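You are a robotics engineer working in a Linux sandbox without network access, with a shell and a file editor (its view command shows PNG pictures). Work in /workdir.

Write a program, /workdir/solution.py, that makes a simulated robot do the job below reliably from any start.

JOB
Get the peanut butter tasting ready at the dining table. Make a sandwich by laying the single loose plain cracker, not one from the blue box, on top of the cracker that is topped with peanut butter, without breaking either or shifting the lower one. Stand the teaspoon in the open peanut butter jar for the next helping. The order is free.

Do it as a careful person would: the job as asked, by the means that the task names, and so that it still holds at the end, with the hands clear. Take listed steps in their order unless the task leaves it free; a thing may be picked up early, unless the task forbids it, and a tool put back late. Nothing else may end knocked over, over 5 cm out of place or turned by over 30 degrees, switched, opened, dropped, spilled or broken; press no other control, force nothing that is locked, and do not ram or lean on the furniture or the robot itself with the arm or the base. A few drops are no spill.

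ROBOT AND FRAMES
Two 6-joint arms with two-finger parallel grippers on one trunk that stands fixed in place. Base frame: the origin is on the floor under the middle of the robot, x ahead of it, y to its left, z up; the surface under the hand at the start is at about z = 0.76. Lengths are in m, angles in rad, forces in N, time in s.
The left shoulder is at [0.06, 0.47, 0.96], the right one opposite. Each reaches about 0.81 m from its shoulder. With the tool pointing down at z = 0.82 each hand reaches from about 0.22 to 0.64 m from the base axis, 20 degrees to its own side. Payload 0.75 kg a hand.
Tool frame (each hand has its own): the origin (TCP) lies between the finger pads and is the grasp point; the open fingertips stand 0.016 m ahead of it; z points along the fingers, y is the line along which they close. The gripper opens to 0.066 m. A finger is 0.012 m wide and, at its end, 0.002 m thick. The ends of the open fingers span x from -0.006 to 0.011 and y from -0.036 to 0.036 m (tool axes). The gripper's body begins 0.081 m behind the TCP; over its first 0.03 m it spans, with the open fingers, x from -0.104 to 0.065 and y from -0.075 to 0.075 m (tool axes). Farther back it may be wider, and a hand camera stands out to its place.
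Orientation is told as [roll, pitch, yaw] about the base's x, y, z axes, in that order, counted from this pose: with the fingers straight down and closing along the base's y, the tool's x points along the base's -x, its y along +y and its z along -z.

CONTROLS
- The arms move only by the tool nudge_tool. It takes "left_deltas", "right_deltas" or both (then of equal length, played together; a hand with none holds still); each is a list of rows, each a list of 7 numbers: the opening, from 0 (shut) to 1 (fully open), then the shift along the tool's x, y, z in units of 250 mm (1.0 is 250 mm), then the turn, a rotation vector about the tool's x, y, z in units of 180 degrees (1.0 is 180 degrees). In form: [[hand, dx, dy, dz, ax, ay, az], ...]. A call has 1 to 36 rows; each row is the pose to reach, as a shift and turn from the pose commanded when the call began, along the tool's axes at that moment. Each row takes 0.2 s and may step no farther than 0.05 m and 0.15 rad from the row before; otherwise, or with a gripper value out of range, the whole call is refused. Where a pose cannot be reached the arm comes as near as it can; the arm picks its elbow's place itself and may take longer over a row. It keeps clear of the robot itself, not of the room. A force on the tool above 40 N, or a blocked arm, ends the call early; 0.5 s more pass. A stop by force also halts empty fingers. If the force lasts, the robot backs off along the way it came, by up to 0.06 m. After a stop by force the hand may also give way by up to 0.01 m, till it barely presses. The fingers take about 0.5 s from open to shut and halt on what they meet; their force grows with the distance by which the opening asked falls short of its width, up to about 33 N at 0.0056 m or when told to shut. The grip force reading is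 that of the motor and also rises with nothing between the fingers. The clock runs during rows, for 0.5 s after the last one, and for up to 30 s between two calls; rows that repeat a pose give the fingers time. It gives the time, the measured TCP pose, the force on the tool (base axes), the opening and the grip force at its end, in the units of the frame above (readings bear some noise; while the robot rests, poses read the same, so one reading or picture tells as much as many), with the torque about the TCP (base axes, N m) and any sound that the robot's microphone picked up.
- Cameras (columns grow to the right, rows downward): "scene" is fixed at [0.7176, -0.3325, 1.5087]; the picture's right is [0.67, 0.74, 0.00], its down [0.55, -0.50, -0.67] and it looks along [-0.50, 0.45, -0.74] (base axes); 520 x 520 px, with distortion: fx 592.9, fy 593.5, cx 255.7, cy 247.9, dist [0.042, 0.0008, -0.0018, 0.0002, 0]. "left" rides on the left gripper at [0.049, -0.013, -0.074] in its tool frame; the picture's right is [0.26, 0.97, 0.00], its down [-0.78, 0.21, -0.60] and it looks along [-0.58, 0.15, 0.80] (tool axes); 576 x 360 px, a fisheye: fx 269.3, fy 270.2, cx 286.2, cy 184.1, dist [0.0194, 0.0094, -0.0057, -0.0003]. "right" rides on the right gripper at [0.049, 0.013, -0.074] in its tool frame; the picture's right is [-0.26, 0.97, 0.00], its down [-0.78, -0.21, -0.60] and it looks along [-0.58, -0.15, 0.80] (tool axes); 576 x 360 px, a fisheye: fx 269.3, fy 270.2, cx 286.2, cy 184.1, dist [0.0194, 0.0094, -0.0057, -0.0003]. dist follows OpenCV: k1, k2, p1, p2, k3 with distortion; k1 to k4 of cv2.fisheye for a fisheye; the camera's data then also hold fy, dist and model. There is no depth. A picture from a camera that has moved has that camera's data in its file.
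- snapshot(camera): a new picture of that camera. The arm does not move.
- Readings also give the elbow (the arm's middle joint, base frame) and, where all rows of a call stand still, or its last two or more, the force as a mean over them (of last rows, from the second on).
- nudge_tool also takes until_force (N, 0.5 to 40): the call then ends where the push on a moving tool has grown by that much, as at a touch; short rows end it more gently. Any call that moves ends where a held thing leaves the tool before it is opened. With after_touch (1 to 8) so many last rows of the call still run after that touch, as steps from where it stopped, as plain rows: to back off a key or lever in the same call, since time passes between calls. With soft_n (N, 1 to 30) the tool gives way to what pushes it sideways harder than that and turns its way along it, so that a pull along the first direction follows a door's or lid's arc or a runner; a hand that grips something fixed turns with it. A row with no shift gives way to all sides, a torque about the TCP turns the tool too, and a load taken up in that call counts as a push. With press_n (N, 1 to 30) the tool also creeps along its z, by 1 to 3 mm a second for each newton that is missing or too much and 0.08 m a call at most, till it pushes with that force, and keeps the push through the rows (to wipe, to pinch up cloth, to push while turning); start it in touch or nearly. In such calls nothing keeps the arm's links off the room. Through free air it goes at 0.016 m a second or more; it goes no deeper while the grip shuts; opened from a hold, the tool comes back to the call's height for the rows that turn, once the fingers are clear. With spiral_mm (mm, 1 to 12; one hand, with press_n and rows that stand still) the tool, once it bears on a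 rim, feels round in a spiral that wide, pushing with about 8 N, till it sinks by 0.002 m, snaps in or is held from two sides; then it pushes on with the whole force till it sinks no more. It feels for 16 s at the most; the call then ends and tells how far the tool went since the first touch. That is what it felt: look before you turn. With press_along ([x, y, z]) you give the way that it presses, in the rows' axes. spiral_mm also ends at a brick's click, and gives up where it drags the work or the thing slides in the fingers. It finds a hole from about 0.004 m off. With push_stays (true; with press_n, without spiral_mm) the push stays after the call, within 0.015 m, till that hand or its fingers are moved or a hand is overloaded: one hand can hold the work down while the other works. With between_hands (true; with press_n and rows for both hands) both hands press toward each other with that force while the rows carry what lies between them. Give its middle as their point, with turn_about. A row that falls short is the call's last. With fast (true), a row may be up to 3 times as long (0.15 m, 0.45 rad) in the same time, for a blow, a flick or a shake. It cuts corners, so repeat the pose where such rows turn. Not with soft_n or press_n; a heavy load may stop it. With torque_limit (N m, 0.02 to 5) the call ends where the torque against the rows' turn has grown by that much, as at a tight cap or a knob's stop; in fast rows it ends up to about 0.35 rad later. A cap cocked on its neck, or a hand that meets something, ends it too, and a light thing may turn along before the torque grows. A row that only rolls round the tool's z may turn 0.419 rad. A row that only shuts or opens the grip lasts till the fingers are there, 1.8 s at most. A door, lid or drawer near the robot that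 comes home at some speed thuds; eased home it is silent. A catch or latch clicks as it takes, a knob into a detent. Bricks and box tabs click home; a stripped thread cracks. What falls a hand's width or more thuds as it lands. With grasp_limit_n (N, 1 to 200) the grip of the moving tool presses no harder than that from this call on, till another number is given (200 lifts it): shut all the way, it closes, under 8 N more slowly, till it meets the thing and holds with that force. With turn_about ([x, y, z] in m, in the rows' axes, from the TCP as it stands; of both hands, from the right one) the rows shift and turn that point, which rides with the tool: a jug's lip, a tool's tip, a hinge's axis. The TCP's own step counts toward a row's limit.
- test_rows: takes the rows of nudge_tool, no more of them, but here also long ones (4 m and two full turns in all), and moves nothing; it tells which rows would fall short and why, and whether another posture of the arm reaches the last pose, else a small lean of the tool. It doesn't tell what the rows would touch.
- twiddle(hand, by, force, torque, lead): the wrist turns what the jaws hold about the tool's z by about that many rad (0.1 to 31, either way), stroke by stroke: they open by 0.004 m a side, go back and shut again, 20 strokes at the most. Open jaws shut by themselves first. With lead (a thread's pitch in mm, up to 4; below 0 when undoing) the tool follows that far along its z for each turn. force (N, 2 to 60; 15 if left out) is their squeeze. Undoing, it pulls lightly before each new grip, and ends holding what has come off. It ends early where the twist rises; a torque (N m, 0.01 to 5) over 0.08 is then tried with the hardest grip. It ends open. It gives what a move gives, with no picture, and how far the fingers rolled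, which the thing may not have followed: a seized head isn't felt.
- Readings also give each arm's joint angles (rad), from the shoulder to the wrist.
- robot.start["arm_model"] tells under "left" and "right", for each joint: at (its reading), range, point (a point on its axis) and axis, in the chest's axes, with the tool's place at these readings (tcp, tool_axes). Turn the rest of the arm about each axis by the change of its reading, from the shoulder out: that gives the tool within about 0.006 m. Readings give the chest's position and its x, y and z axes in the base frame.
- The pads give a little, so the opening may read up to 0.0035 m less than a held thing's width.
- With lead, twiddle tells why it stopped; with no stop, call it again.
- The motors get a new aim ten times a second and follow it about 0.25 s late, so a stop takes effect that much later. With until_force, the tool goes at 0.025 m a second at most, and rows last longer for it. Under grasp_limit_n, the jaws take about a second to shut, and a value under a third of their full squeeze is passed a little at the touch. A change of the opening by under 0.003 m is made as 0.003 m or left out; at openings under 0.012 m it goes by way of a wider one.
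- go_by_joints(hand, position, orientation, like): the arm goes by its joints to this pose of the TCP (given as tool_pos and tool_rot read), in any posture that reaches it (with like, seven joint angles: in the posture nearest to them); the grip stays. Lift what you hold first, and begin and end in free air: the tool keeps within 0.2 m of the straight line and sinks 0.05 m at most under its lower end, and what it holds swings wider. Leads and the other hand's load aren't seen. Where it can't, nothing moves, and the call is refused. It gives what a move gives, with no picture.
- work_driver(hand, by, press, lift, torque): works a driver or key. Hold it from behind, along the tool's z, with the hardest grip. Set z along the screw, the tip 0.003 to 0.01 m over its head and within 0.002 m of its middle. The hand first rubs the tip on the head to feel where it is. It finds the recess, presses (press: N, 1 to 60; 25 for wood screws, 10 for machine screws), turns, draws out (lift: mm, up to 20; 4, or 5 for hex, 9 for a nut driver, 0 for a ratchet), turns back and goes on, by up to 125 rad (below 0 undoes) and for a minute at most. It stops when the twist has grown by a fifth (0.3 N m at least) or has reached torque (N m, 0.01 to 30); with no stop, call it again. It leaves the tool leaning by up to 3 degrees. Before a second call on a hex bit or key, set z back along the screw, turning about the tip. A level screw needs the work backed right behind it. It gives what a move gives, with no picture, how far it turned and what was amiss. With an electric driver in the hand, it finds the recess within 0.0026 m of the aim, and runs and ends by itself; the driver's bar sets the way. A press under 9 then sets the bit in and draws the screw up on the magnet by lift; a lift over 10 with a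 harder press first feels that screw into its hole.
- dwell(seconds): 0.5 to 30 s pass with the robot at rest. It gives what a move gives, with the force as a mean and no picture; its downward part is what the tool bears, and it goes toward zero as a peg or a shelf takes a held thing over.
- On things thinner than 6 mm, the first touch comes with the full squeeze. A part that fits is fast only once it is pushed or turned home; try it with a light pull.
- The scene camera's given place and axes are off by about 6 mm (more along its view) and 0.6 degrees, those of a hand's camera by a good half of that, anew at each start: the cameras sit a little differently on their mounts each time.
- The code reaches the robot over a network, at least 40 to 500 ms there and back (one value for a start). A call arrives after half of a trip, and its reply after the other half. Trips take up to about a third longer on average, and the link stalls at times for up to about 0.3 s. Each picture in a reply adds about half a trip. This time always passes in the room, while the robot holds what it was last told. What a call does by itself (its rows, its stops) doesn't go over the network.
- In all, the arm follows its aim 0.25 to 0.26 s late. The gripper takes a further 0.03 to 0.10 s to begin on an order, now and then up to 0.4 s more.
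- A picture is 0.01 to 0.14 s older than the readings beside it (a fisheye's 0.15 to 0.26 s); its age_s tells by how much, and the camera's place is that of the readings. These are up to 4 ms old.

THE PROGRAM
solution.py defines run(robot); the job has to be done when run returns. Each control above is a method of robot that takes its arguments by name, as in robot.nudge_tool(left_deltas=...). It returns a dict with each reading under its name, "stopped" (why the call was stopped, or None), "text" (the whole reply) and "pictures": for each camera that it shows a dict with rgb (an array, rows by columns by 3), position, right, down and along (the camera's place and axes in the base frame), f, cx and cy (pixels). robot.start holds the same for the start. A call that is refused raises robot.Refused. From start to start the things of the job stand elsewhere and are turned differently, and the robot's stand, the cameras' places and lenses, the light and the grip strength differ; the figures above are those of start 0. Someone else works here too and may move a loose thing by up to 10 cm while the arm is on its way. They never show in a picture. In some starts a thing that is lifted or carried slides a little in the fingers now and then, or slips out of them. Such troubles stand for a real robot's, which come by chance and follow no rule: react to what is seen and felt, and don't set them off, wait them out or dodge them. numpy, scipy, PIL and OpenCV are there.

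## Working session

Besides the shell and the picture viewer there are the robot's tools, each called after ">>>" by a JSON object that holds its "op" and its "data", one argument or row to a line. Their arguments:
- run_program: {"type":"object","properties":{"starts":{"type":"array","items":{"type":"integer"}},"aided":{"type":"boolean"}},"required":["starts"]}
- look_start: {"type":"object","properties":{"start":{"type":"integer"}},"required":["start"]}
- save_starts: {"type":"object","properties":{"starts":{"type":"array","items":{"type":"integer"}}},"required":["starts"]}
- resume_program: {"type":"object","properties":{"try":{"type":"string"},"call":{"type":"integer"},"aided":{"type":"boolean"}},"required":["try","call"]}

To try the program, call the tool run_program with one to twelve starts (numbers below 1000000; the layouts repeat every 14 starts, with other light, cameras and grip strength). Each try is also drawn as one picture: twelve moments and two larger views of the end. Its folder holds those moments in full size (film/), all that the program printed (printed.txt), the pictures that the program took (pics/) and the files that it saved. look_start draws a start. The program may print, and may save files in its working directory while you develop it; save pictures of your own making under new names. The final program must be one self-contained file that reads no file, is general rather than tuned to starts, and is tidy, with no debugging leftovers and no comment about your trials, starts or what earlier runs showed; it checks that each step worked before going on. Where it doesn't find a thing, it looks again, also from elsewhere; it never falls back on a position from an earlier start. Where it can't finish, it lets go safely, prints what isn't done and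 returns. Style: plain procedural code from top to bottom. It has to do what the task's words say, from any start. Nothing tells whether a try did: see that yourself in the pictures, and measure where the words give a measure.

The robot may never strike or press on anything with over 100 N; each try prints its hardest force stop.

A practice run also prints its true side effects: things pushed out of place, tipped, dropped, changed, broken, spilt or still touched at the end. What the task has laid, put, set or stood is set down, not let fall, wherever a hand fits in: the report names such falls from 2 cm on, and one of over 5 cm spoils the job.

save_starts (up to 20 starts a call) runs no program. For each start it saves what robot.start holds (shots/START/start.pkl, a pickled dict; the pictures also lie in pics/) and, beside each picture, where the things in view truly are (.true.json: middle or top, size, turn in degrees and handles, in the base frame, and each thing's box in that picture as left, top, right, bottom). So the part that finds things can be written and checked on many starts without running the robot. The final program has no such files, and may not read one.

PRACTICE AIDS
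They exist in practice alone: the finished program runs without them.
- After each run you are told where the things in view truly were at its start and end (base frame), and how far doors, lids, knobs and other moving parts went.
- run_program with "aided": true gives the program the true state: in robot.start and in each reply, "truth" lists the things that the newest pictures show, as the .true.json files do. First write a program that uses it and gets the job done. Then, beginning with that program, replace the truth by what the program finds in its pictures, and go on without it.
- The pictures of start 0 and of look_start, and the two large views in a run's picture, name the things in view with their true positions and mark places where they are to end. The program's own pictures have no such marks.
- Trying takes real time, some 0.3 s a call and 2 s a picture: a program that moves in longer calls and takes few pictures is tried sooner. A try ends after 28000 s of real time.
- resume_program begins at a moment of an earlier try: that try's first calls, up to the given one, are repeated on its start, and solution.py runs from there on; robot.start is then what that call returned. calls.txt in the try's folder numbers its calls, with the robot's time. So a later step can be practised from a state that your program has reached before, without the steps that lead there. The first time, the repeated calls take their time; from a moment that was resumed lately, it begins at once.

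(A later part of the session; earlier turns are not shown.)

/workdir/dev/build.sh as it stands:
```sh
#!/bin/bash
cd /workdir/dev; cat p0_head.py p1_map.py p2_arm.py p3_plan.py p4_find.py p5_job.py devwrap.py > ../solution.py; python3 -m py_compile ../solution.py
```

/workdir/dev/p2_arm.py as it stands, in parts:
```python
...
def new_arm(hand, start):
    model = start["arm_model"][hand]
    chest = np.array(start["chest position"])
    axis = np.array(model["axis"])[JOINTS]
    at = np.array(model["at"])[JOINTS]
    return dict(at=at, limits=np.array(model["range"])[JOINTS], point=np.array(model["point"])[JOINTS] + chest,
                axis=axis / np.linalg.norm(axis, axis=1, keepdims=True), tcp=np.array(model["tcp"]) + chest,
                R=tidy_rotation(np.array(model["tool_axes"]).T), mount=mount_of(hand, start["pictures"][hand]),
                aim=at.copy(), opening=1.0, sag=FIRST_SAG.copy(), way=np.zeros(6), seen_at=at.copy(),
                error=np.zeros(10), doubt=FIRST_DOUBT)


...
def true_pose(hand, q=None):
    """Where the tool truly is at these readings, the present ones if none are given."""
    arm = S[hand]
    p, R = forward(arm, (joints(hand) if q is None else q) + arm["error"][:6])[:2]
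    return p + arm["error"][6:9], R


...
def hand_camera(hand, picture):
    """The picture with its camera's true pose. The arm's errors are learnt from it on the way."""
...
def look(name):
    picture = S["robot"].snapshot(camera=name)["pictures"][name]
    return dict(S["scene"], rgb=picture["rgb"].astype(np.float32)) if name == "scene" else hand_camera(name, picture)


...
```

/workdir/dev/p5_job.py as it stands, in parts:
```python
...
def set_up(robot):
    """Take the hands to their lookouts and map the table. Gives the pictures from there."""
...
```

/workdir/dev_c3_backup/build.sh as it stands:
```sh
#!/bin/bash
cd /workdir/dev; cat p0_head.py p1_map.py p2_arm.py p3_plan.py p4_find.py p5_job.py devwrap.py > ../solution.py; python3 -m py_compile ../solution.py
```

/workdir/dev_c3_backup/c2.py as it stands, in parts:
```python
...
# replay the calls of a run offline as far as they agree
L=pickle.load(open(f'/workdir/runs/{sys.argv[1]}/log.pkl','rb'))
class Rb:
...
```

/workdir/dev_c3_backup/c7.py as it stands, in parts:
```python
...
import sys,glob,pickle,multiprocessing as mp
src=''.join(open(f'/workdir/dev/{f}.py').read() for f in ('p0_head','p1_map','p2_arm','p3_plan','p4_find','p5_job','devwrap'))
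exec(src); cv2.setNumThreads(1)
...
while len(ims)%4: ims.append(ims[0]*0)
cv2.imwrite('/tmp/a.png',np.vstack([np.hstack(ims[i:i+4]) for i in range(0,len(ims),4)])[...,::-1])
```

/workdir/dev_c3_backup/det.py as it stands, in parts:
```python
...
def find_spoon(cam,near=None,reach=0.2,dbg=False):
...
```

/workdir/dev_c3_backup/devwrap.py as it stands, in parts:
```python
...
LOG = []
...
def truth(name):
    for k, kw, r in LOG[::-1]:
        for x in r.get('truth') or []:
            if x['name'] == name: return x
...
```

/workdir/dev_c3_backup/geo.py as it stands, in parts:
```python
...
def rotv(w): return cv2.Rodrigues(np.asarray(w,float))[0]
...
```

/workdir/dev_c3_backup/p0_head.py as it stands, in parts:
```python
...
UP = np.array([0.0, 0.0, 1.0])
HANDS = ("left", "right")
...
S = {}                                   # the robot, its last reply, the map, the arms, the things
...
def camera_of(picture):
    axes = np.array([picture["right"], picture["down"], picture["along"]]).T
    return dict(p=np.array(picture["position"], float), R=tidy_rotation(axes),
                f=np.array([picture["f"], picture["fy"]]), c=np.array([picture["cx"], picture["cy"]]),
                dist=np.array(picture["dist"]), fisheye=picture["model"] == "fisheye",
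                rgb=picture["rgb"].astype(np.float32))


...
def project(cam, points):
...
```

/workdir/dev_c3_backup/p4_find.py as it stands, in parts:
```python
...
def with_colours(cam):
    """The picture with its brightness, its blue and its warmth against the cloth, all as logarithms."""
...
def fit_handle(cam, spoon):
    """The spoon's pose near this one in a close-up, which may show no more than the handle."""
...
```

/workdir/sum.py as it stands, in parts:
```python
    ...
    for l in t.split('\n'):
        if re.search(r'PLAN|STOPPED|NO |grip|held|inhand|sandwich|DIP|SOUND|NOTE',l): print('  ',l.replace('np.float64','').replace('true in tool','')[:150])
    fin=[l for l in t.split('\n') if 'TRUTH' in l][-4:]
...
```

>>> {"op": "run_program", "data": {
  "starts": [4,8,10,11,12,13],
  "aided": true
}}

```text
start 4: the program crashed; ended at 55 s after 21 calls; force stops 0; side effects: cracker is still touched; picture: runs/021_start4/film.png
truly, at the start (base frame, m): plain cracker middle [0.293, -0.233, 0.762], turned 98.0 degrees; topped cracker middle [0.486, -0.231, 0.762], turned -156.0 degrees; teaspoon middle [0.361, 0.088, 0.767], turned 24.0 degrees; peanut butter jar middle [0.377, -0.039, 0.808], turned 167.0 degrees; mini pumpkin middle [0.39, -0.528, 0.957], turned -160.0 degrees; jar lid middle [0.599, -0.056, 0.77], turned 180.0 degrees; snack plate middle [0.565, 0.285, 0.77], turned 180.0 degrees; peanut butter dollop middle [0.485, -0.232, 0.769]; browning dial middle [0.37, -0.457, 0.809], turned to 100.0 degrees (shut 0.0, open 250.0)
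truly, at the end (base frame, m): plain cracker middle [0.293, -0.234, 0.796], turned 98.0 degrees; topped cracker middle [0.486, -0.231, 0.762], turned -156.0 degrees; teaspoon middle [0.361, 0.088, 0.767], turned 24.0 degrees; peanut butter jar middle [0.377, -0.039, 0.808], turned 167.0 degrees; peanut butter dollop middle [0.485, -0.232, 0.769]; browning dial middle [0.37, -0.457, 0.809], turned to 100.0 degrees (shut 0.0, open 250.0); mini pumpkin middle [0.39, -0.528, 0.957], turned -160.0 degrees; jar lid middle [0.599, -0.056, 0.77], turned 180.0 degrees; toaster middle [0.388, -0.601, 0.841], turned 172.0 degrees; tasting card middle [0.67, -0.118, 0.76], its own corners [[0.766, -0.072, 0.76], [0.597, -0.04, 0.76], [0.574, -0.164, 0.76], [0.743, -0.196, 0.76]], 100% lying open; pepper shaker cap middle [0.603, -0.482, 0.864], turned 180.0 degrees; mug middle [0.54, 0.465, 0.807], turned -160.0 degrees; vinegar cruet middle [0.605, -0.542, 0.826], turned 180.0 degrees; cruet stand middle [0.634, -0.512, 0.828], turned 180.0 degrees; vinegar cruet cap middle [0.605, -0.542, 0.864], turned 180.0 degrees; salt shaker middle [0.663, -0.482, 0.826], turned 180.0 degrees
truly, parts that move: browning dial turns from 0 (shut) to 250 (open) degrees: 100 at the start, 100 to 100 on the way, 100 at the end; toaster lever slides from 0 (shut) to 60 (open) mm: -0 at the start, -0 to -0 on the way, -0 at the end; cancel button slides from 0 (shut) to 2 (open) mm: -0 at the start, -0 to -0 on the way, -0 at the end; reheat button slides from 0 (shut) to 2 (open) mm: -0 at the start, -0 to -0 on the way, -0 at the end
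Traceback (most recent call last):
  File "solution.py", line 1293, in run
    try: _run(Proxy(robot))
         ~~~~^^^^^^^^^^^^^^
  File "solution.py", line 1252, in run
    make_sandwich()
    ~~~~~~~~~~~~~^^
  File "solution.py", line 1124, in make_sandwich
    if lay_cracker(hand, lean):
       ~~~~~~~~~~~^^^^^^^^^^^^
  File "solution.py", line 1074, in lay_cracker
    offsets = [(0.092 + 0.06 * lean, 0.0)] * (lean < 0.3) + [(0.0, aside) for aside in (0.085, -0.085, 0.06, -0.06)]
              ~~~~~~~~~~~~~~~~~~~~~~~~~~~~~^~~~~~~~~~~~~~
TypeError: can't multiply sequence by non-int of type 'numpy.bool'

start 8: the program crashed; ended at 71 s after 24 calls; force stops 0; side effects: cracker is still touched; picture: runs/021_start8/film.png
truly, at the start (base frame, m): plain cracker middle [0.447, -0.013, 0.762], turned 102.0 degrees; topped cracker middle [0.524, -0.217, 0.762], turned -113.0 degrees; teaspoon middle [0.353, 0.013, 0.767], turned -76.0 degrees; peanut butter jar middle [0.329, 0.144, 0.808], turned -67.0 degrees; mini pumpkin middle [0.39, -0.528, 0.957], turned -160.0 degrees; peanut butter dollop middle [0.524, -0.218, 0.769]; browning dial middle [0.37, -0.457, 0.809], turned to 100.0 degrees (shut 0.0, open 250.0); frozen button middle [0.443, -0.474, 0.837], slid to -0.0 (shut 0.0, open 0.002)
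truly, at the end (base frame, m): plain cracker middle [0.444, -0.015, 0.791], turned 102.0 degrees; topped cracker middle [0.524, -0.217, 0.762], turned -113.0 degrees; teaspoon middle [0.353, 0.013, 0.767], turned -76.0 degrees; peanut butter jar middle [0.329, 0.144, 0.808], turned -67.0 degrees; jar lid middle [0.599, -0.056, 0.77], turned 180.0 degrees; peanut butter dollop middle [0.524, -0.218, 0.769]; tasting card middle [0.67, -0.118, 0.76], its own corners [[0.766, -0.072, 0.76], [0.597, -0.04, 0.76], [0.574, -0.164, 0.76], [0.743, -0.196, 0.76]], 100% lying open; snack plate middle [0.565, 0.285, 0.77], turned 180.0 degrees; browning dial middle [0.37, -0.457, 0.809], turned to 100.0 degrees (shut 0.0, open 250.0)
truly, parts that move: browning dial turns from 0 (shut) to 250 (open) degrees: 100 at the start, 100 to 100 on the way, 100 at the end; frozen button slides from 0 (shut) to 2 (open) mm: -0 at the start, -0 to -0 on the way, -0 at the end; reheat button slides from 0 (shut) to 2 (open) mm: -0 at the start, -0 to -0 on the way, -0 at the end; toaster lever slides from 0 (shut) to 60 (open) mm: -0 at the start, -0 to -0 on the way, -0 at the end; cancel button slides from 0 (shut) to 2 (open) mm: -0 at the start, -0 to -0 on the way, -0 at the end
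Traceback (most recent call last):
  File "solution.py", line 1293, in run
    try: _run(Proxy(robot))
         ~~~~^^^^^^^^^^^^^^
  File "solution.py", line 1252, in run
    make_sandwich()
    ~~~~~~~~~~~~~^^
  File "solution.py", line 1124, in make_sandwich
    if lay_cracker(hand, lean):
       ~~~~~~~~~~~^^^^^^^^^^^^
  File "solution.py", line 1074, in lay_cracker
    offsets = [(0.092 + 0.06 * lean, 0.0)] * (lean < 0.3) + [(0.0, aside) for aside in (0.085, -0.085, 0.06, -0.06)]
              ~~~~~~~~~~~~~~~~~~~~~~~~~~~~~^~~~~~~~~~~~~~
TypeError: can't multiply sequence by non-int of type 'numpy.bool'

start 10: the program crashed; ended at 60 s after 21 calls; force stops 0; side effects: cracker is still touched; picture: runs/021_start10/film.png
truly, at the start (base frame, m): plain cracker middle [0.404, -0.152, 0.762], turned -161.0 degrees; topped cracker middle [0.492, -0.263, 0.762], turned -91.0 degrees; teaspoon middle [0.298, -0.018, 0.767], turned 131.0 degrees; peanut butter jar middle [0.358, 0.143, 0.808], turned -47.0 degrees; mini pumpkin middle [0.39, -0.528, 0.957], turned -160.0 degrees; snack plate middle [0.565, 0.285, 0.77], turned 180.0 degrees; jar lid middle [0.599, -0.056, 0.77], turned 180.0 degrees; browning dial middle [0.37, -0.457, 0.809], turned to 100.0 degrees (shut 0.0, open 250.0); frozen button middle [0.443, -0.474, 0.837], slid to -0.0 (shut 0.0, open 0.002); peanut butter dollop middle [0.492, -0.264, 0.769]; silk flower bunch middle [0.374, -0.655, 1.049], turned 180.0 degrees; reheat button middle [0.443, -0.474, 0.813], slid to -0.0 (shut 0.0, open 0.002)
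truly, at the end (base frame, m): plain cracker middle [0.404, -0.152, 0.795], turned -162.0 degrees; topped cracker middle [0.492, -0.263, 0.762], turned -91.0 degrees; teaspoon middle [0.298, -0.018, 0.767], turned 131.0 degrees; peanut butter jar middle [0.358, 0.143, 0.808], turned -47.0 degrees; peanut butter dollop middle [0.492, -0.264, 0.769]; jar lid middle [0.599, -0.056, 0.77], turned 180.0 degrees; tasting card middle [0.67, -0.118, 0.76], its own corners [[0.766, -0.072, 0.76], [0.597, -0.04, 0.76], [0.574, -0.164, 0.76], [0.743, -0.196, 0.76]], 100% lying open; browning dial middle [0.37, -0.457, 0.809], turned to 100.0 degrees (shut 0.0, open 250.0); reheat button middle [0.443, -0.474, 0.813], slid to -0.0 (shut 0.0, open 0.002); cancel button middle [0.443, -0.474, 0.789], slid to -0.0 (shut 0.0, open 0.002); frozen button middle [0.443, -0.474, 0.837], slid to -0.0 (shut 0.0, open 0.002); pepper shaker middle [0.603, -0.482, 0.826], turned 180.0 degrees; pepper shaker cap middle [0.603, -0.482, 0.864], turned 180.0 degrees; mini pumpkin middle [0.39, -0.528, 0.957], turned -160.0 degrees; salt shaker middle [0.663, -0.482, 0.826], turned 180.0 degrees; salt shaker cap middle [0.663, -0.482, 0.864], turned 180.0 degrees
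truly, parts that move: browning dial turns from 0 (shut) to 250 (open) degrees: 100 at the start, 100 to 100 on the way, 100 at the end; frozen button slides from 0 (shut) to 2 (open) mm: -0 at the start, -0 to -0 on the way, -0 at the end; reheat button slides from 0 (shut) to 2 (open) mm: -0 at the start, -0 to -0 on the way, -0 at the end; toaster lever slides from 0 (shut) to 60 (open) mm: -0 at the start, -0 to -0 on the way, -0 at the end; cancel button slides from 0 (shut) to 2 (open) mm: -0 at the start, -0 to -0 on the way, -0 at the end
Traceback (most recent call last):
  File "solution.py", line 1293, in run
    try: _run(Proxy(robot))
         ~~~~^^^^^^^^^^^^^^
  File "solution.py", line 1252, in run
    make_sandwich()
    ~~~~~~~~~~~~~^^
  File "solution.py", line 1124, in make_sandwich
    if lay_cracker(hand, lean):
       ~~~~~~~~~~~^^^^^^^^^^^^
  File "solution.py", line 1074, in lay_cracker
    offsets = [(0.092 + 0.06 * lean, 0.0)] * (lean < 0.3) + [(0.0, aside) for aside in (0.085, -0.085, 0.06, -0.06)]
              ~~~~~~~~~~~~~~~~~~~~~~~~~~~~~^~~~~~~~~~~~~~
TypeError: can't multiply sequence by non-int of type 'numpy.bool'

start 11: the program crashed; ended at 57 s after 20 calls; force stops 0; side effects: cracker is still touched; picture: runs/021_start11/film.png
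truly, at the start (base frame, m): plain cracker middle [0.325, -0.16, 0.762], turned 29.0 degrees; topped cracker middle [0.49, -0.213, 0.762], turned -10.0 degrees; teaspoon middle [0.318, -0.073, 0.767], turned 1.0 degrees; peanut butter jar middle [0.38, 0.078, 0.808], turned 31.0 degrees; peanut butter dollop middle [0.491, -0.213, 0.769]; mini pumpkin middle [0.39, -0.628, 0.957], turned -160.0 degrees; frozen button middle [0.443, -0.574, 0.837], slid to -0.0 (shut 0.0, open 0.002); browning dial middle [0.37, -0.557, 0.809], turned to 100.0 degrees (shut 0.0, open 250.0); jar lid middle [0.599, -0.156, 0.77], turned 180.0 degrees; reheat button middle [0.443, -0.574, 0.813], slid to -0.0 (shut 0.0, open 0.002); cancel button middle [0.443, -0.574, 0.789], slid to -0.0 (shut 0.0, open 0.002); tasting card middle [0.67, -0.218, 0.76], its own corners [[0.766, -0.172, 0.76], [0.597, -0.14, 0.76], [0.574, -0.264, 0.76], [0.743, -0.296, 0.76]], 100% lying open; pepper shaker cap middle [0.603, -0.582, 0.864], turned 180.0 degrees; pine cone middle [0.629, -0.609, 0.943], turned -160.0 degrees; snack plate middle [0.565, 0.185, 0.77], turned 180.0 degrees; pepper shaker middle [0.603, -0.582, 0.826], turned 180.0 degrees
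truly, at the end (base frame, m): plain cracker middle [0.326, -0.16, 0.795], turned 29.0 degrees; topped cracker middle [0.49, -0.213, 0.762], turned -10.0 degrees; teaspoon middle [0.318, -0.073, 0.767], turned 1.0 degrees; peanut butter jar middle [0.38, 0.078, 0.808], turned 31.0 degrees; peanut butter dollop middle [0.491, -0.213, 0.769]; jar lid middle [0.599, -0.156, 0.77], turned 180.0 degrees; tasting card middle [0.67, -0.218, 0.76], its own corners [[0.766, -0.172, 0.76], [0.597, -0.14, 0.76], [0.574, -0.264, 0.76], [0.743, -0.296, 0.76]], 100% lying open; snack plate middle [0.565, 0.185, 0.77], turned 180.0 degrees; mug middle [0.54, 0.365, 0.807], turned -160.0 degrees
truly, parts that move: frozen button slides from 0 (shut) to 2 (open) mm: -0 at the start, -0 to -0 on the way, -0 at the end; browning dial turns from 0 (shut) to 250 (open) degrees: 100 at the start, 100 to 100 on the way, 100 at the end; reheat button slides from 0 (shut) to 2 (open) mm: -0 at the start, -0 to -0 on the way, -0 at the end; cancel button slides from 0 (shut) to 2 (open) mm: -0 at the start, -0 to -0 on the way, -0 at the end; toaster lever slides from 0 (shut) to 60 (open) mm: -0 at the start, -0 to -0 on the way, -0 at the end
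Traceback (most recent call last):
  File "solution.py", line 1293, in run
    try: _run(Proxy(robot))
         ~~~~^^^^^^^^^^^^^^
  File "solution.py", line 1252, in run
    make_sandwich()
    ~~~~~~~~~~~~~^^
  File "solution.py", line 1124, in make_sandwich
    if lay_cracker(hand, lean):
       ~~~~~~~~~~~^^^^^^^^^^^^
  File "solution.py", line 1074, in lay_cracker
    offsets = [(0.092 + 0.06 * lean, 0.0)] * (lean < 0.3) + [(0.0, aside) for aside in (0.085, -0.085, 0.06, -0.06)]
              ~~~~~~~~~~~~~~~~~~~~~~~~~~~~~^~~~~~~~~~~~~~
TypeError: can't multiply sequence by non-int of type 'numpy.bool'

start 12: the program crashed; ended at 61 s after 22 calls; force stops 0; side effects: cracker is still touched; picture: runs/021_start12/film.png
truly, at the start (base frame, m): plain cracker middle [0.329, -0.182, 0.762], turned 0.0 degrees; topped cracker middle [0.522, -0.303, 0.762], turned -58.0 degrees; teaspoon middle [0.261, 0.038, 0.767], turned 98.0 degrees; peanut butter jar middle [0.356, 0.072, 0.808], turned 72.0 degrees; peanut butter dollop middle [0.523, -0.304, 0.769]; mini pumpkin middle [0.39, -0.628, 0.957], turned -160.0 degrees; frozen button middle [0.443, -0.574, 0.837], slid to -0.0 (shut 0.0, open 0.002); browning dial middle [0.371, -0.556, 0.809], turned to 100.0 degrees (shut 0.0, open 250.0); reheat button middle [0.443, -0.574, 0.813], slid to -0.0 (shut 0.0, open 0.002); jar lid middle [0.599, -0.156, 0.77], turned -180.0 degrees; snack plate middle [0.565, 0.185, 0.77], turned 180.0 degrees; cancel button middle [0.443, -0.574, 0.789], slid to -0.0 (shut 0.0, open 0.002); tasting card middle [0.67, -0.218, 0.76], its own corners [[0.766, -0.171, 0.76], [0.597, -0.14, 0.76], [0.574, -0.264, 0.76], [0.743, -0.295, 0.76]], 100%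 lying open; toaster lever middle [0.392, -0.677, 0.865], slid to -0.0 (shut 0.0, open 0.06)
truly, at the end (base frame, m): plain cracker middle [0.328, -0.183, 0.795], turned 0.0 degrees; topped cracker middle [0.522, -0.303, 0.762], turned -58.0 degrees; teaspoon middle [0.261, 0.038, 0.767], turned 98.0 degrees; peanut butter jar middle [0.356, 0.072, 0.808], turned 72.0 degrees; peanut butter dollop middle [0.523, -0.304, 0.769]; jar lid middle [0.599, -0.156, 0.77], turned -180.0 degrees; tasting card middle [0.67, -0.218, 0.76], its own corners [[0.766, -0.171, 0.76], [0.597, -0.14, 0.76], [0.574, -0.264, 0.76], [0.743, -0.295, 0.76]], 100% lying open; browning dial middle [0.371, -0.556, 0.809], turned to 100.0 degrees (shut 0.0, open 250.0); reheat button middle [0.443, -0.574, 0.813], slid to -0.0 (shut 0.0, open 0.002); cancel button middle [0.443, -0.574, 0.789], slid to -0.0 (shut 0.0, open 0.002); frozen button middle [0.443, -0.574, 0.837], slid to -0.0 (shut 0.0, open 0.002); mug middle [0.54, 0.365, 0.807], turned -160.0 degrees; snack plate middle [0.565, 0.185, 0.77], turned 180.0 degrees
truly, parts that move: frozen button slides from 0 (shut) to 2 (open) mm: -0 at the start, -0 to -0 on the way, -0 at the end; browning dial turns from 0 (shut) to 250 (open) degrees: 100 at the start, 100 to 100 on the way, 100 at the end; reheat button slides from 0 (shut) to 2 (open) mm: -0 at the start, -0 to -0 on the way, -0 at the end; cancel button slides from 0 (shut) to 2 (open) mm: -0 at the start, -0 to -0 on the way, -0 at the end; toaster lever slides from 0 (shut) to 60 (open) mm: -0 at the start, -0 to -0 on the way, -0 at the end
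Traceback (most recent call last):
  File "solution.py", line 1293, in run
    try: _run(Proxy(robot))
         ~~~~^^^^^^^^^^^^^^
  File "solution.py", line 1252, in run
    make_sandwich()
    ~~~~~~~~~~~~~^^
  File "solution.py", line 1124, in make_sandwich
    if lay_cracker(hand, lean):
       ~~~~~~~~~~~^^^^^^^^^^^^
  File "solution.py", line 1074, in lay_cracker
    offsets = [(0.092 + 0.06 * lean, 0.0)] * (lean < 0.3) + [(0.0, aside) for aside in (0.085, -0.085, 0.06, -0.06)]
              ~~~~~~~~~~~~~~~~~~~~~~~~~~~~~^~~~~~~~~~~~~~
TypeError: can't multiply sequence by non-int of type 'numpy.bool'

start 13: the program crashed; ended at 53 s after 20 calls; force stops 0; side effects: cracker is still touched; picture: runs/021_start13/film.png
truly, at the start (base frame, m): plain cracker middle [0.418, -0.155, 0.762], turned 164.0 degrees; topped cracker middle [0.527, -0.186, 0.762], turned 173.0 degrees; teaspoon middle [0.262, -0.016, 0.767], turned -155.0 degrees; peanut butter jar middle [0.332, 0.14, 0.808], turned -63.0 degrees; peanut butter dollop middle [0.526, -0.186, 0.769]; mini pumpkin middle [0.39, -0.528, 0.957], turned -160.0 degrees; browning dial middle [0.371, -0.456, 0.809], turned to 100.0 degrees (shut 0.0, open 250.0); frozen button middle [0.443, -0.474, 0.837], slid to -0.0 (shut 0.0, open 0.002); reheat button middle [0.443, -0.474, 0.813], slid to -0.0 (shut 0.0, open 0.002); cancel button middle [0.443, -0.474, 0.789], slid to -0.0 (shut 0.0, open 0.002); jar lid middle [0.599, -0.056, 0.77], turned -180.0 degrees; snack plate middle [0.565, 0.285, 0.77], turned 180.0 degrees; toaster lever middle [0.392, -0.577, 0.865], slid to -0.0 (shut 0.0, open 0.06); tasting card middle [0.67, -0.118, 0.76], its own corners [[0.766, -0.071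, 0.76], [0.597, -0.04, 0.76], [0.574, -0.164, 0.76], [0.743, -0.195, 0.76]], 100% lying open; pepper shaker middle [0.603, -0.482, 0.826], turned 180.0 degrees; silk flower bunch middle [0.374, -0.655, 1.049], turned 180.0 degrees
truly, at the end (base frame, m): plain cracker middle [0.417, -0.155, 0.793], turned 164.0 degrees; topped cracker middle [0.527, -0.186, 0.762], turned 173.0 degrees; teaspoon middle [0.262, -0.016, 0.767], turned -155.0 degrees; peanut butter jar middle [0.332, 0.14, 0.808], turned -63.0 degrees; peanut butter dollop middle [0.526, -0.186, 0.769]; jar lid middle [0.599, -0.056, 0.77], turned -180.0 degrees; tasting card middle [0.67, -0.118, 0.76], its own corners [[0.766, -0.071, 0.76], [0.597, -0.04, 0.76], [0.574, -0.164, 0.76], [0.743, -0.195, 0.76]], 100% lying open; browning dial middle [0.371, -0.456, 0.809], turned to 100.0 degrees (shut 0.0, open 250.0); pepper shaker middle [0.603, -0.482, 0.826], turned 180.0 degrees; pepper shaker cap middle [0.603, -0.482, 0.864], turned -180.0 degrees; mini pumpkin middle [0.39, -0.528, 0.957], turned -160.0 degrees; salt shaker middle [0.663, -0.482, 0.826], turned 180.0 degrees; salt shaker cap middle [0.663, -0.482, 0.864], turned -180.0 degrees; cruet stand middle [0.634, -0.512, 0.828], turned 180.0 degrees; vinegar cruet middle [0.605, -0.542, 0.826], turned 180.0 degrees; pine cone middle [0.629, -0.509, 0.943], turned -160.0 degrees
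truly, parts that move: browning dial turns from 0 (shut) to 250 (open) degrees: 100 at the start, 100 to 100 on the way, 100 at the end; frozen button slides from 0 (shut) to 2 (open) mm: -0 at the start, -0 to -0 on the way, -0 at the end; reheat button slides from 0 (shut) to 2 (open) mm: -0 at the start, -0 to -0 on the way, -0 at the end; cancel button slides from 0 (shut) to 2 (open) mm: -0 at the start, -0 to -0 on the way, -0 at the end; toaster lever slides from 0 (shut) to 60 (open) mm: -0 at the start, -0 to -0 on the way, -0 at the end
Traceback (most recent call last):
  File "solution.py", line 1293, in run
    try: _run(Proxy(robot))
         ~~~~^^^^^^^^^^^^^^
  File "solution.py", line 1252, in run
    make_sandwich()
    ~~~~~~~~~~~~~^^
  File "solution.py", line 1124, in make_sandwich
    if lay_cracker(hand, lean):
       ~~~~~~~~~~~^^^^^^^^^^^^
  File "solution.py", line 1074, in lay_cracker
    offsets = [(0.092 + 0.06 * lean, 0.0)] * (lean < 0.3) + [(0.0, aside) for aside in (0.085, -0.085, 0.06, -0.06)]
              ~~~~~~~~~~~~~~~~~~~~~~~~~~~~~^~~~~~~~~~~~~~
TypeError: can't multiply sequence by non-int of type 'numpy.bool'
```

```bash
cd /workdir/dev; python3 - <<'E'
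def sub(f,a,b,n=1):
    s=open(f).read(); assert s.count(a)>=1,(f,a); open(f,'w').write(s.replace(a,b))
sub('p5_job.py','''        offsets = [(0.092 + 0.06 * lean, 0.0)] * (lean < 0.3) + [(0.0, aside) for aside in (0.085, -0.085, 0.06, -0.06)]
''','''        offsets = [(0.092 + 0.06 * lean, 0.0)] if lean < 0.3 else []
        offsets += [(0.0, aside) for aside in (0.085, -0.085, 0.06, -0.06)]
''')
E
./build.sh; ls /workdir/shots/3; ls /workdir/shots/3/pics; python3 -c "
import json;d=json.load(open('/workdir/shots/3/pics/000_scene.true.json'));print(str(d)[:900])"; cat c1.py | head -30
```

```text
pics
start.pkl
000_left.json
000_left.png
000_left.true.json
000_right.json
000_right.png
000_right.true.json
000_scene.json
000_scene.png
000_scene.true.json
{'time_s': 0.0, 'things': [{'name': 'plain cracker', 'centre': [0.36, -0.122, 0.762], 'size': [0.053, 0.053, 0.004], 'yaw': 96.0, 'tilt': 0, 'foot_top_z': [0.76, 0.764], 'box': [200, 333, 244, 373]}, {'name': 'topped cracker', 'centre': [0.538, -0.183, 0.762], 'size': [0.053, 0.053, 0.004], 'yaw': -46.0, 'tilt': 0, 'foot_top_z': [0.76, 0.764], 'box': [247, 438, 286, 479]}, {'name': 'teaspoon', 'centre': [0.28, 0.013, 0.767], 'size': [0.14, 0.029, 0.014], 'yaw': -83.0, 'tilt': 0, 'foot_top_z': [0.76, 0.774], 'handles': [[0.277, 0.032, 0.767]], 'box': [223, 258, 276, 303]}, {'name': 'peanut butter jar', 'centre': [0.385, 0.104, 0.808], 'size': [0.072, 0.071, 0.096], 'yaw': 163.0, 'tilt': 0, 'foot_top_z': [0.76, 0.856], 'box': [306, 241, 350, 303]}, {'name': 'peanut butter dollop', 'centre': [0.539, -0.184, 0.769], 'corners': [[0.54, -0.202, 0.769], [0.552, -0.197, 0.768], [0.545, -0.166, 0
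exec(open('/workdir/solution.py').read())
import sys
def dbg(*a): pass
def terr(*a): return ''
class Rb: pass
def follow(hand,path,speed=0,free=True):
    q=np.zeros(7); q[JOINTS]=path[-1]; S['reply']=dict(S['reply']); S['reply'][hand+'_joint angles']=q; global NP; NP=len(path); return True
for s in range(14):
    r=Rb(); r.start=pickle.load(open(f'../shots/{s}/start.pkl','rb')); t0=time.time()
    cams=[with_colours(c) for c in set_up(r)]; note_shapes(); miss=survey(['topped','jar','plain','spoon'],cams); out=[s,miss,round(time.time()-t0,1)]
    for n in (1,2,3,0):
        out.append([go_to_lookout(h,n) and round(float(np.degrees(np.arccos(-true_pose(h)[1][2,2])))) for h in HANDS])
    t0=time.time(); a=plan_cracker(HANDS); b=plan_spoon(HANDS)
    print(*out,a and (a[0],np.degrees(a[1:])),b and (b[0],round(np.degrees(b[1])),b[2]),round(time.time()-t0,1))
```

>>> {"op": "run_program", "data": {
  "starts": [10],
  "aided": true
}}

```text
start 10: the program ran to its end; ended at 319 s after 129 calls; force stops 0; side effects: none; picture: runs/022_start10/film.png
truly, at the start (base frame, m): plain cracker middle [0.404, -0.152, 0.762], turned -161.0 degrees; topped cracker middle [0.492, -0.263, 0.762], turned -91.0 degrees; teaspoon middle [0.298, -0.018, 0.767], turned 131.0 degrees; peanut butter jar middle [0.358, 0.143, 0.808], turned -47.0 degrees; mini pumpkin middle [0.39, -0.528, 0.957], turned -160.0 degrees; snack plate middle [0.565, 0.285, 0.77], turned 180.0 degrees; jar lid middle [0.599, -0.056, 0.77], turned 180.0 degrees; browning dial middle [0.37, -0.457, 0.809], turned to 100.0 degrees (shut 0.0, open 250.0); frozen button middle [0.443, -0.474, 0.837], slid to -0.0 (shut 0.0, open 0.002); peanut butter dollop middle [0.492, -0.264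, 0.769]; silk flower bunch middle [0.374, -0.655, 1.049], turned 180.0 degrees; reheat button middle [0.443, -0.474, 0.813], slid to -0.0 (shut 0.0, open 0.002)
truly, at the end (base frame, m): plain cracker middle [0.494, -0.264, 0.778], turned 179.0 degrees; topped cracker middle [0.492, -0.263, 0.762], turned -91.0 degrees; teaspoon middle [0.357, 0.163, 0.831], turned -83.0 degrees; peanut butter jar middle [0.358, 0.143, 0.808], turned -47.0 degrees; mini pumpkin middle [0.39, -0.528, 0.957], turned -160.0 degrees; browning dial middle [0.37, -0.457, 0.809], turned to 100.0 degrees (shut 0.0, open 250.0); silk flower bunch middle [0.374, -0.655, 1.049], turned 180.0 degrees; frozen button middle [0.443, -0.474, 0.837], slid to -0.0 (shut 0.0, open 0.002); toaster lever middle [0.392, -0.578, 0.865], slid to -0.0 (shut 0.0, open 0.06); vase middle [0.38, -0.649, 0.976], turned 180.0 degrees; reheat button middle [0.443, -0.474, 0.813], slid to -0.0 (shut 0.0, open 0.002); cancel button middle [0.443, -0.474, 0.789], slid to -0.0 (shut 0.0, open 0.002); toaster middle [0.388, -0.601, 0.841], turned 172.0 degrees; mug middle [0.54, 0.465, 0.807], turned -160.0 degrees
truly, parts that move: browning dial turns from 0 (shut) to 250 (open) degrees: 100 at the start, 100 to 100 on the way, 100 at the end; frozen button slides from 0 (shut) to 2 (open) mm: -0 at the start, -0 to -0 on the way, -0 at the end; reheat button slides from 0 (shut) to 2 (open) mm: -0 at the start, -0 to -0 on the way, -0 at the end; toaster lever slides from 0 (shut) to 60 (open) mm: -0 at the start, -0 to -0 on the way, -0 at the end; cancel button slides from 0 (shut) to 2 (open) mm: -0 at the start, -0 to -0 on the way, -0 at the end
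```

```bash
cd /workdir/runs; grep -vE "seen|settle" 022_start10/dbg.txt | cut -c1-150 | sed 's/np.float64//g'
```

```text
[0|0] sight topped 1 [ 490.5 -263.5  271.3] 0.92 err [-1.5 -0.5  2.3]
[26|7] sight topped 3 [ 491.3 -264.5  270.9] 1.07 err [-0.7 -1.5  1.9]
[26|7] sight plain 3 [ 403.2 -154.3   20. ] 0.89 err [-0.8 -2.3  1. ]
[26|7] sight jar 3 [357.5 140.5   0. ] 1.02 err [-0.5 -2.5  0. ]
[26|7] sight spoon 3 [297.1 -21.  131.1] 0.99 err [-0.9 -3.   0.1]
[26|7] PLAN cracker ('right', array([110.,   0.]))
[49|10] sight plain 1 [ 403.8 -154.1   19. ] 0.81 err [-0.2 -2.1  0. ]
[52|12] sight plain 1 [ 335.  -118.7   20. ] 0.33 err [ 0.  -2.7  0. ]
[64|18] sight topped 3 [ 491.3 -264.5  270.9] 1.06 err [-0.7 -1.5  1.9]
[64|18] sight plain 3 [ 334.6 -118.9   21. ] 0.8 err [-0.4 -2.9  1. ]
[64|18] sight jar 3 [357.3 140.5   0. ] 1.0 err [-0.7 -2.5  0. ]
[64|18] sight spoon 3 [296.1 -20.3 131.1] 1.0 err [-1.9 -2.3  0.1]
[64|18] PLAN cracker ('right', array([111.,   0.]))
[82|21] sight plain 1 [ 333.8 -118.7   20. ] 0.83 err [-1.2 -2.7  0. ]
[85|23] sight plain 1 [ 333.6 -118.5   20. ] 0.8 err [-1.4 -2.5  0. ]
[87|25] sight plain 1 [ 333.4 -118.7   20. ] 0.81 err [-1.6 -2.7  0. ]
[90|27]    down 0.001 [-0.1 -1.1 -1.1] [-1.9, -1.1, 8.9]
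[92|28]    down 0.0035 [-0.1 -1.1 -1.1] [-5.6, -6.8, 11.9]
[93|29]    down 0.006 [ 0.4 -0.4 -1.1] [-1.8, -3.3, 18.5]
[94|31] sight plain 1 [ 333.2 -118.5   20. ] 0.79 err [-1.8 -2.5  0. ]
[97|32] grip 0.053 4.3 [-0.1 -0.8 -0.5]
[97|32]    touch -0.4648392679570401
[99|33] beside [0.0, 0.3, 0.6, (1.0), (1.3)]
[104|34]    STOPPED stopped in row 18 (right hand): the held thing left the tool; the commanded pose is now the measured one
[113|39] sight topped 3 [ 491.3 -264.5  270.9] 1.06 err [-0.7 -1.5  1.9]
[113|39] sight plain 3 [ 491.8 -339.1    3. ] 0.9 err [-0.2 -0.1  1. ]
[113|39] sight jar 3 [357.3 140.2   0. ] 1.01 err [-0.7 -2.8  0. ]
[113|39] sight spoon 3 [296.8 -20.8 131.2] 1.0 err [-1.2 -2.8  0.2]
[113|39] PLAN cracker ('right', array([ 93., -12.]))
[125|41] sight plain 1 [ 492.  -338.9    2. ] 0.79 err [0.  0.1 0. ]
[128|43] sight plain 1 [ 491.8 -339.1    2. ] 0.79 err [-0.2 -0.1  0. ]
[129|45] sight plain 1 [ 492.  -339.3    2. ] 0.8 err [ 0.  -0.3  0. ]
[133|47]    down 0.001 [ 0.2 -0.1 -0. ] [3.3, 3.8, 9.5]
[134|48]    down 0.0035 [ 0.6  0.1 -0.1] [0.4, 2.1, 13.9]
[135|50] sight plain 1 [ 491.8 -339.5    3. ] 0.77 err [-0.2 -0.5  1. ]
[138|51] grip 0.053 4.5 [0.6 0.2 1.3]
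[138|51]    touch 1.3224241419489413
[140|52] beside [(0.05), 0.3, (0.7), (1.01), (1.31)]
[142|55] sight topped 2 [ 491.  -264.3  270. ] 1.05 err [-1.  -1.3  1. ]
[146|57] held [0.2 0.2 0. ] 0.67 true in tool [-3.  -0.6 15. ] yaw -180.0 tilt 4 open 0.053
[153|62] sandwich [ 3.2 -0.2] 0.78 0.43
[153|62] TRUTH plain cracker centre=[0.494, -0.264, 0.778] yaw=179.0 tilt=9 foot_top_z=[0.771, 0.785]
[153|62] TRUTH topped cracker centre=[0.492, -0.263, 0.762] yaw=-91.0 tilt=0 foot_top_z=[0.76, 0.764]
[162|67] sight jar 3 [357.2 140.5   0. ] 1.0 err [-0.8 -2.5  0. ]
[162|67] sight spoon 3 [296.3 -20.3 131.2] 1.0 err [-1.7 -2.3  0.2]
[162|67] PLAN spoon ('right', (36.0), 1)
[178|71] handle [ 1.   0.9 -0.6] 0.45 err [-0.7 -1.4 -0.4]
[193|78] sight jar 3 [357.3 140.2   0. ] 1.01 err [-0.7 -2.8  0. ]
[193|78] sight spoon 3 [297.1 -21.  131.2] 1.0 err [-0.9 -3.   0.2]
[193|78] PLAN spoon ('right', (27.0), 1)
[208|82] handle [ 1.8 -1.1 -0.1] 0.58 err [ 0.8 -4.2  0. ]
[210|84] handle [0.6 1.9 0.1] 0.52 err [ 1.4 -2.2  0.2]
[212|86] handle [ 1.1 -1.4 -1.3] 0.48 err [ 2.5 -3.6 -1.1]
[235|94] sight jar 3 [357.3 140.2   0. ] 1.01 err [-0.7 -2.8  0. ]
[235|94] sight spoon 3 [296.8 -20.8 131.2] 0.99 err [-1.2 -2.8  0.2]
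[235|94] PLAN spoon ('right', (18.0), 1)
[250|98] handle [ 0.3 -1.1 -0.3] 0.73 err [-0.9 -3.8 -0.1]
[253|100] handle [ 1.2  1.8 -0.9] 0.68 err [ 0.4 -2.1 -1. ]
[255|102] handle [-0.1  0.4  0.3] 0.69 err [ 0.3 -1.7 -0.7]
[259|104]    down 0.001 [ 0.6 -0.2 -0.6] [3.2, 1.0, 8.3]
[260|105]    down 0.0035 [ 0.3 -0.3 -1. ] [3.5, 2.4, 12.7]
[263|107] grip 0.0075 24.0 [-0.4 -0.4  0.1]
[263|107]    touch 0.08809431320344618
[265|109] inhand true in tool [-37.1  -1.9  22.8] yaw 130.0 tilt 2 open 0.0075
[265|109] DIP [280.   0.]
[282|114] sight jar 2 [357.3 140.    0. ] 1.01 err [-0.7 -3.   0. ]
[282|114] inhand true in tool [-30.4   1.   29.4] yaw 86.0 tilt 93 open 0.0075
[290|119] inhand true in tool [-30.7   0.9  28.5] yaw 95.0 tilt 94 open 0.0074
[290|119] TRUTH teaspoon centre=[0.358, 0.147, 0.843] yaw=95.0 tilt=94 foot_top_z=[0.773, 0.913] handles=[[0.358, 0.146, 0.862]]
[290|119] TRUTH peanut butter jar centre=[0.358, 0.143, 0.808] yaw=-47.0 tilt=0 foot_top_z=[0.76, 0.856]
[318|129] TRUTH plain cracker centre=[0.494, -0.264, 0.778] yaw=179.0 tilt=9 foot_top_z=[0.771, 0.785]
[318|129] TRUTH topped cracker centre=[0.492, -0.263, 0.762] yaw=-91.0 tilt=0 foot_top_z=[0.76, 0.764]
[318|129] TRUTH teaspoon centre=[0.357, 0.163, 0.831] yaw=-83.0 tilt=76 foot_top_z=[0.762, 0.901] handles=[[0.356, 0.168, 0.85]]
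[318|129] TRUTH peanut butter jar centre=[0.358, 0.143, 0.808] yaw=-47.0 tilt=0 foot_top_z=[0.76, 0.856]
```

```bash
cd /workdir/dev; cat > pics.py <<'E'
import sys,pickle,cv2,numpy as np
L=pickle.load(open(f'/workdir/runs/{sys.argv[1]}/log.pkl','rb')); ims=[]
for i in map(int,sys.argv[2:]):
    while L[i][0]!='snapshot': i-=1
    im=L[i][2]['pictures'][L[i][1]['camera']]['rgb']; im=cv2.resize(im,(int(im.shape[1]*320/im.shape[0]),320),interpolation=cv2.INTER_AREA); im=np.pad(im,((0,0),(0,512-im.shape[1]),(0,0))).copy()
    cv2.putText(im,str(i),(5,20),0,0.7,(0,255,0),2); ims.append(im)
n=min(3,len(ims))
while len(ims)%n: ims.append(ims[0]*0)
cv2.imwrite('/tmp/a.png',np.vstack([np.hstack(ims[i:i+n]) for i in range(0,len(ims),n)])[...,::-1])
E
python3 pics.py 022_start10 71 82 86 98 54 62
```

```text
(no output)
```

View /tmp/a.png

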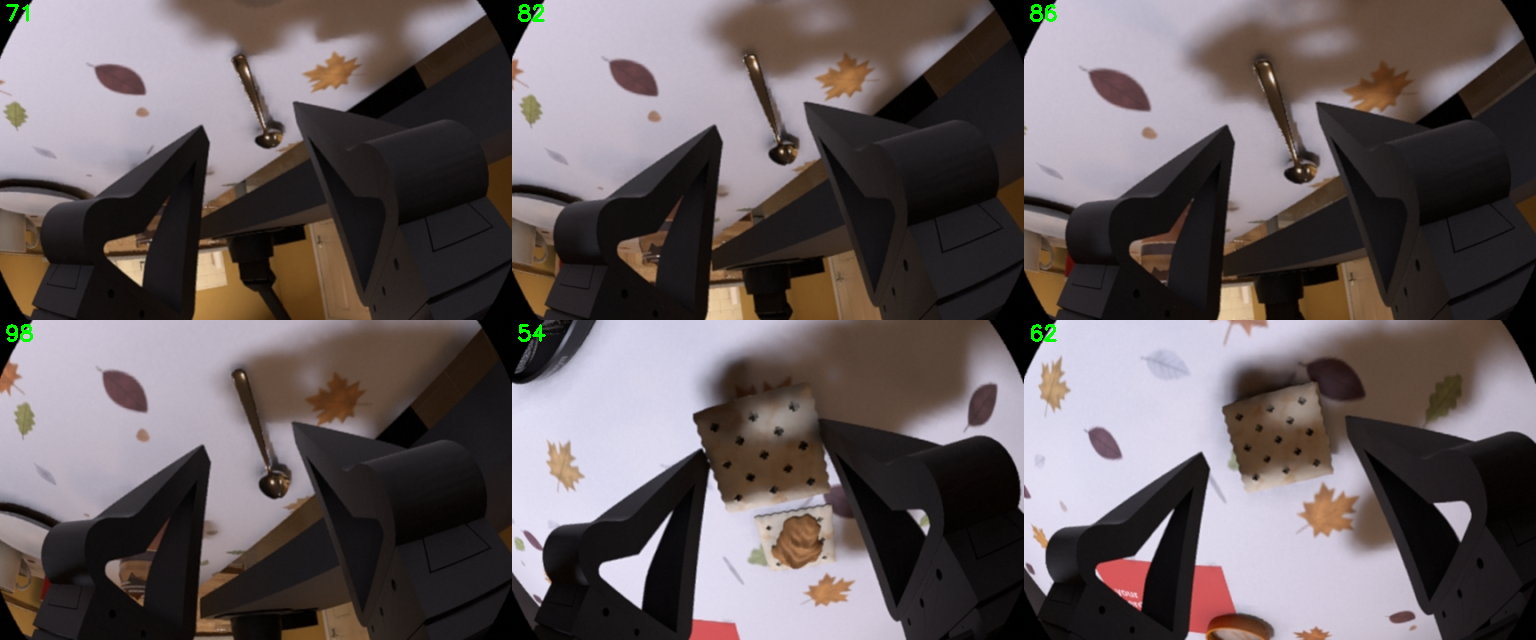

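```bash
cd /workdir/dev; cat >> devwrap.py <<'E'
_look = look
def look(name):
    cam = _look(name)
    LOG[-1][2]['cam'] = dict(p=cam['p'], R=cam['R'], located=cam.get('located'), things={k: v.copy() for k, v in S['things'].items()},
                             tool={h: true_pose(h) for h in HANDS})
    return cam
E
cat > c10.py <<'E'
# collect spoon close-ups from older logs by replaying the localisation
import sys,glob,pickle,multiprocessing as mp
src=''.join(open(f'/workdir/dev/{f}.py').read() for f in ('p0_head','p1_map','p2_arm','p3_plan','p4_find','p5_job','devwrap'))
exec(src); cv2.setNumThreads(1)
def dbg(*a): pass
def go_to_lookout(*a): pass
def one(run):
    L=pickle.load(open(run+'/log.pkl','rb'))[:130]; LOG.clear(); LOG.append(L[0]); out=[]
    k=[i for i,x in enumerate(L) if x[0]=='snapshot'][:3]
    class Rb:
        start=L[0][2]
        def snapshot(s,camera):
            S['reply']=L[k[0]-1][2]; return [L[i][2] for i in k if L[i][1]['camera']==camera][0]
    cams=set_up(Rb()); sp=find_spoon(cams,truth('teaspoon')['centre'],0.06)[0]; T0=truth('teaspoon')
    for i,(n,kw,r) in enumerate(L):
        if i<=k[-1]: continue
        LOG.append(L[i])
        if n=='nudge_tool': S['reply']=r
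        elif kw['camera']!='scene':
            h=kw['camera']
            if abs(S['reply'][h+'_opening']-0.04)<0.003:
                cam=hand_camera(h,r['pictures'][h]); out.append(dict(run=run,i=i,cam=dict(cam,rgb=r['pictures'][h]['rgb']),sp=sp,T0=T0,T=truth('teaspoon')))
            elif 0.002<S['reply'][h+'_opening']<0.014: break
    return out[:7]
runs=sorted(sum([glob.glob(f'/workdir/runs/{a}_*') for a in ['019','020','022']],[]))
with mp.Pool(2) as P: res=sum(P.map(one,runs,1),[])
pickle.dump(res,open('handles.pkl','wb')); print(len(res))
E
time python3 c10.py
cat > c11.py <<'E'
import sys,glob,pickle
src=''.join(open(f'/workdir/dev/{f}.py').read() for f in ('p0_head','p1_map','p2_arm','p3_plan','p4_find','p5_job','devwrap'))
for a,b in eval(sys.argv[1]) if len(sys.argv)>1 else []:
    assert a in src,a; src=src.replace(a,b)
exec(src); rng=np.random.default_rng(0); good=[];bad=[];errs=[]
for o in pickle.load(open('handles.pkl','rb')):
    if o['T']['centre']!=o['T0']['centre']: print('moved',o['run'],o['i']); continue
    cam=with_colours(dict(o['cam'],rgb=o['cam']['rgb'].astype(np.float32))); sp=o['sp']
    p,s=fit_handle(cam,sp); good.append(s); errs.append(rotv(-sp[2]*UP)@np.r_[(p-sp)[:2]*1000,np.degrees(p[2]-sp[2])])
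    for _ in range(8):
        a=rng.uniform(0,6.3); d=rng.uniform(0.02,0.1); q=sp+np.r_[d*np.cos(a),d*np.sin(a),0]; p,s=fit_handle(cam,q)
        if np.linalg.norm((p-q)[:2])<0.015 and np.linalg.norm((p-sp)[:2])>0.008: bad.append(s)
np.set_printoptions(precision=2); print(np.sort(good)); print(len(bad),np.sort(bad)[::-1][:25]); errs=np.array(errs); print(errs.mean(0),errs.std(0),np.abs(errs).max(0))
E
time python3 c11.py
```

```text
52
[0.45 0.47 0.5  0.52 0.56 0.57 0.58 0.64 0.65 0.65 0.66 0.66 0.67 0.67 0.68 0.69 0.69 0.69 0.7  0.7  0.7  0.71 0.71 0.72 0.72 0.72 0.73 0.73 0.73 0.73 0.73 0.73 0.74 0.74 0.75 0.76 0.76 0.77 0.77
 0.79 0.79 0.8  0.82 0.82 0.83 0.85 0.92 0.92 0.92 0.93 0.93 0.94]
175 [0.72 0.69 0.65 0.65 0.63 0.62 0.62 0.6  0.6  0.6  0.6  0.6  0.6  0.6  0.6  0.6  0.6  0.59 0.59 0.58 0.58 0.55 0.55 0.44 0.41]
[-0.23 -0.91  0.79] [4.08 1.84 1.48] [14.5   4.28  3.86]
real	0m54.350s
user	1m33.376s
sys	0m9.454s

real	0m14.734s
user	0m14.811s
sys	0m0.067s
```

```bash
cd /workdir/dev; cat > c12.py <<'E'
import sys,glob,pickle
exec(open('/workdir/dev/p0_head.py').read())
ims=[]
for run in sorted(glob.glob('/workdir/runs/020_*')+glob.glob('/workdir/runs/022_*')):
    L=pickle.load(open(f'{run}/log.pkl','rb'))
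    jar=[x for x in L[0][2]['truth'] if x['name']=='peanut butter jar'][0]['centre']
    for n,kw,r in L[-3:]:
        p=r['pictures'][kw['camera']]; im=p['rgb']
        cx,cy=project(camera_of(p),np.array(jar)+0.03*UP).astype(int)
        im=np.pad(im,((200,200),(200,200),(0,0)))[cy+200-60:cy+200+60,cx+200-60:cx+200+60]
        ims.append(cv2.resize(im,(170,170),interpolation=cv2.INTER_CUBIC))
while len(ims)%9: ims.append(ims[0]*0)
cv2.imwrite('/tmp/a.png',np.vstack([np.hstack(ims[i:i+9]) for i in range(0,len(ims),9)])[...,::-1])
E
python3 c12.py
```

```text
(no output)
```

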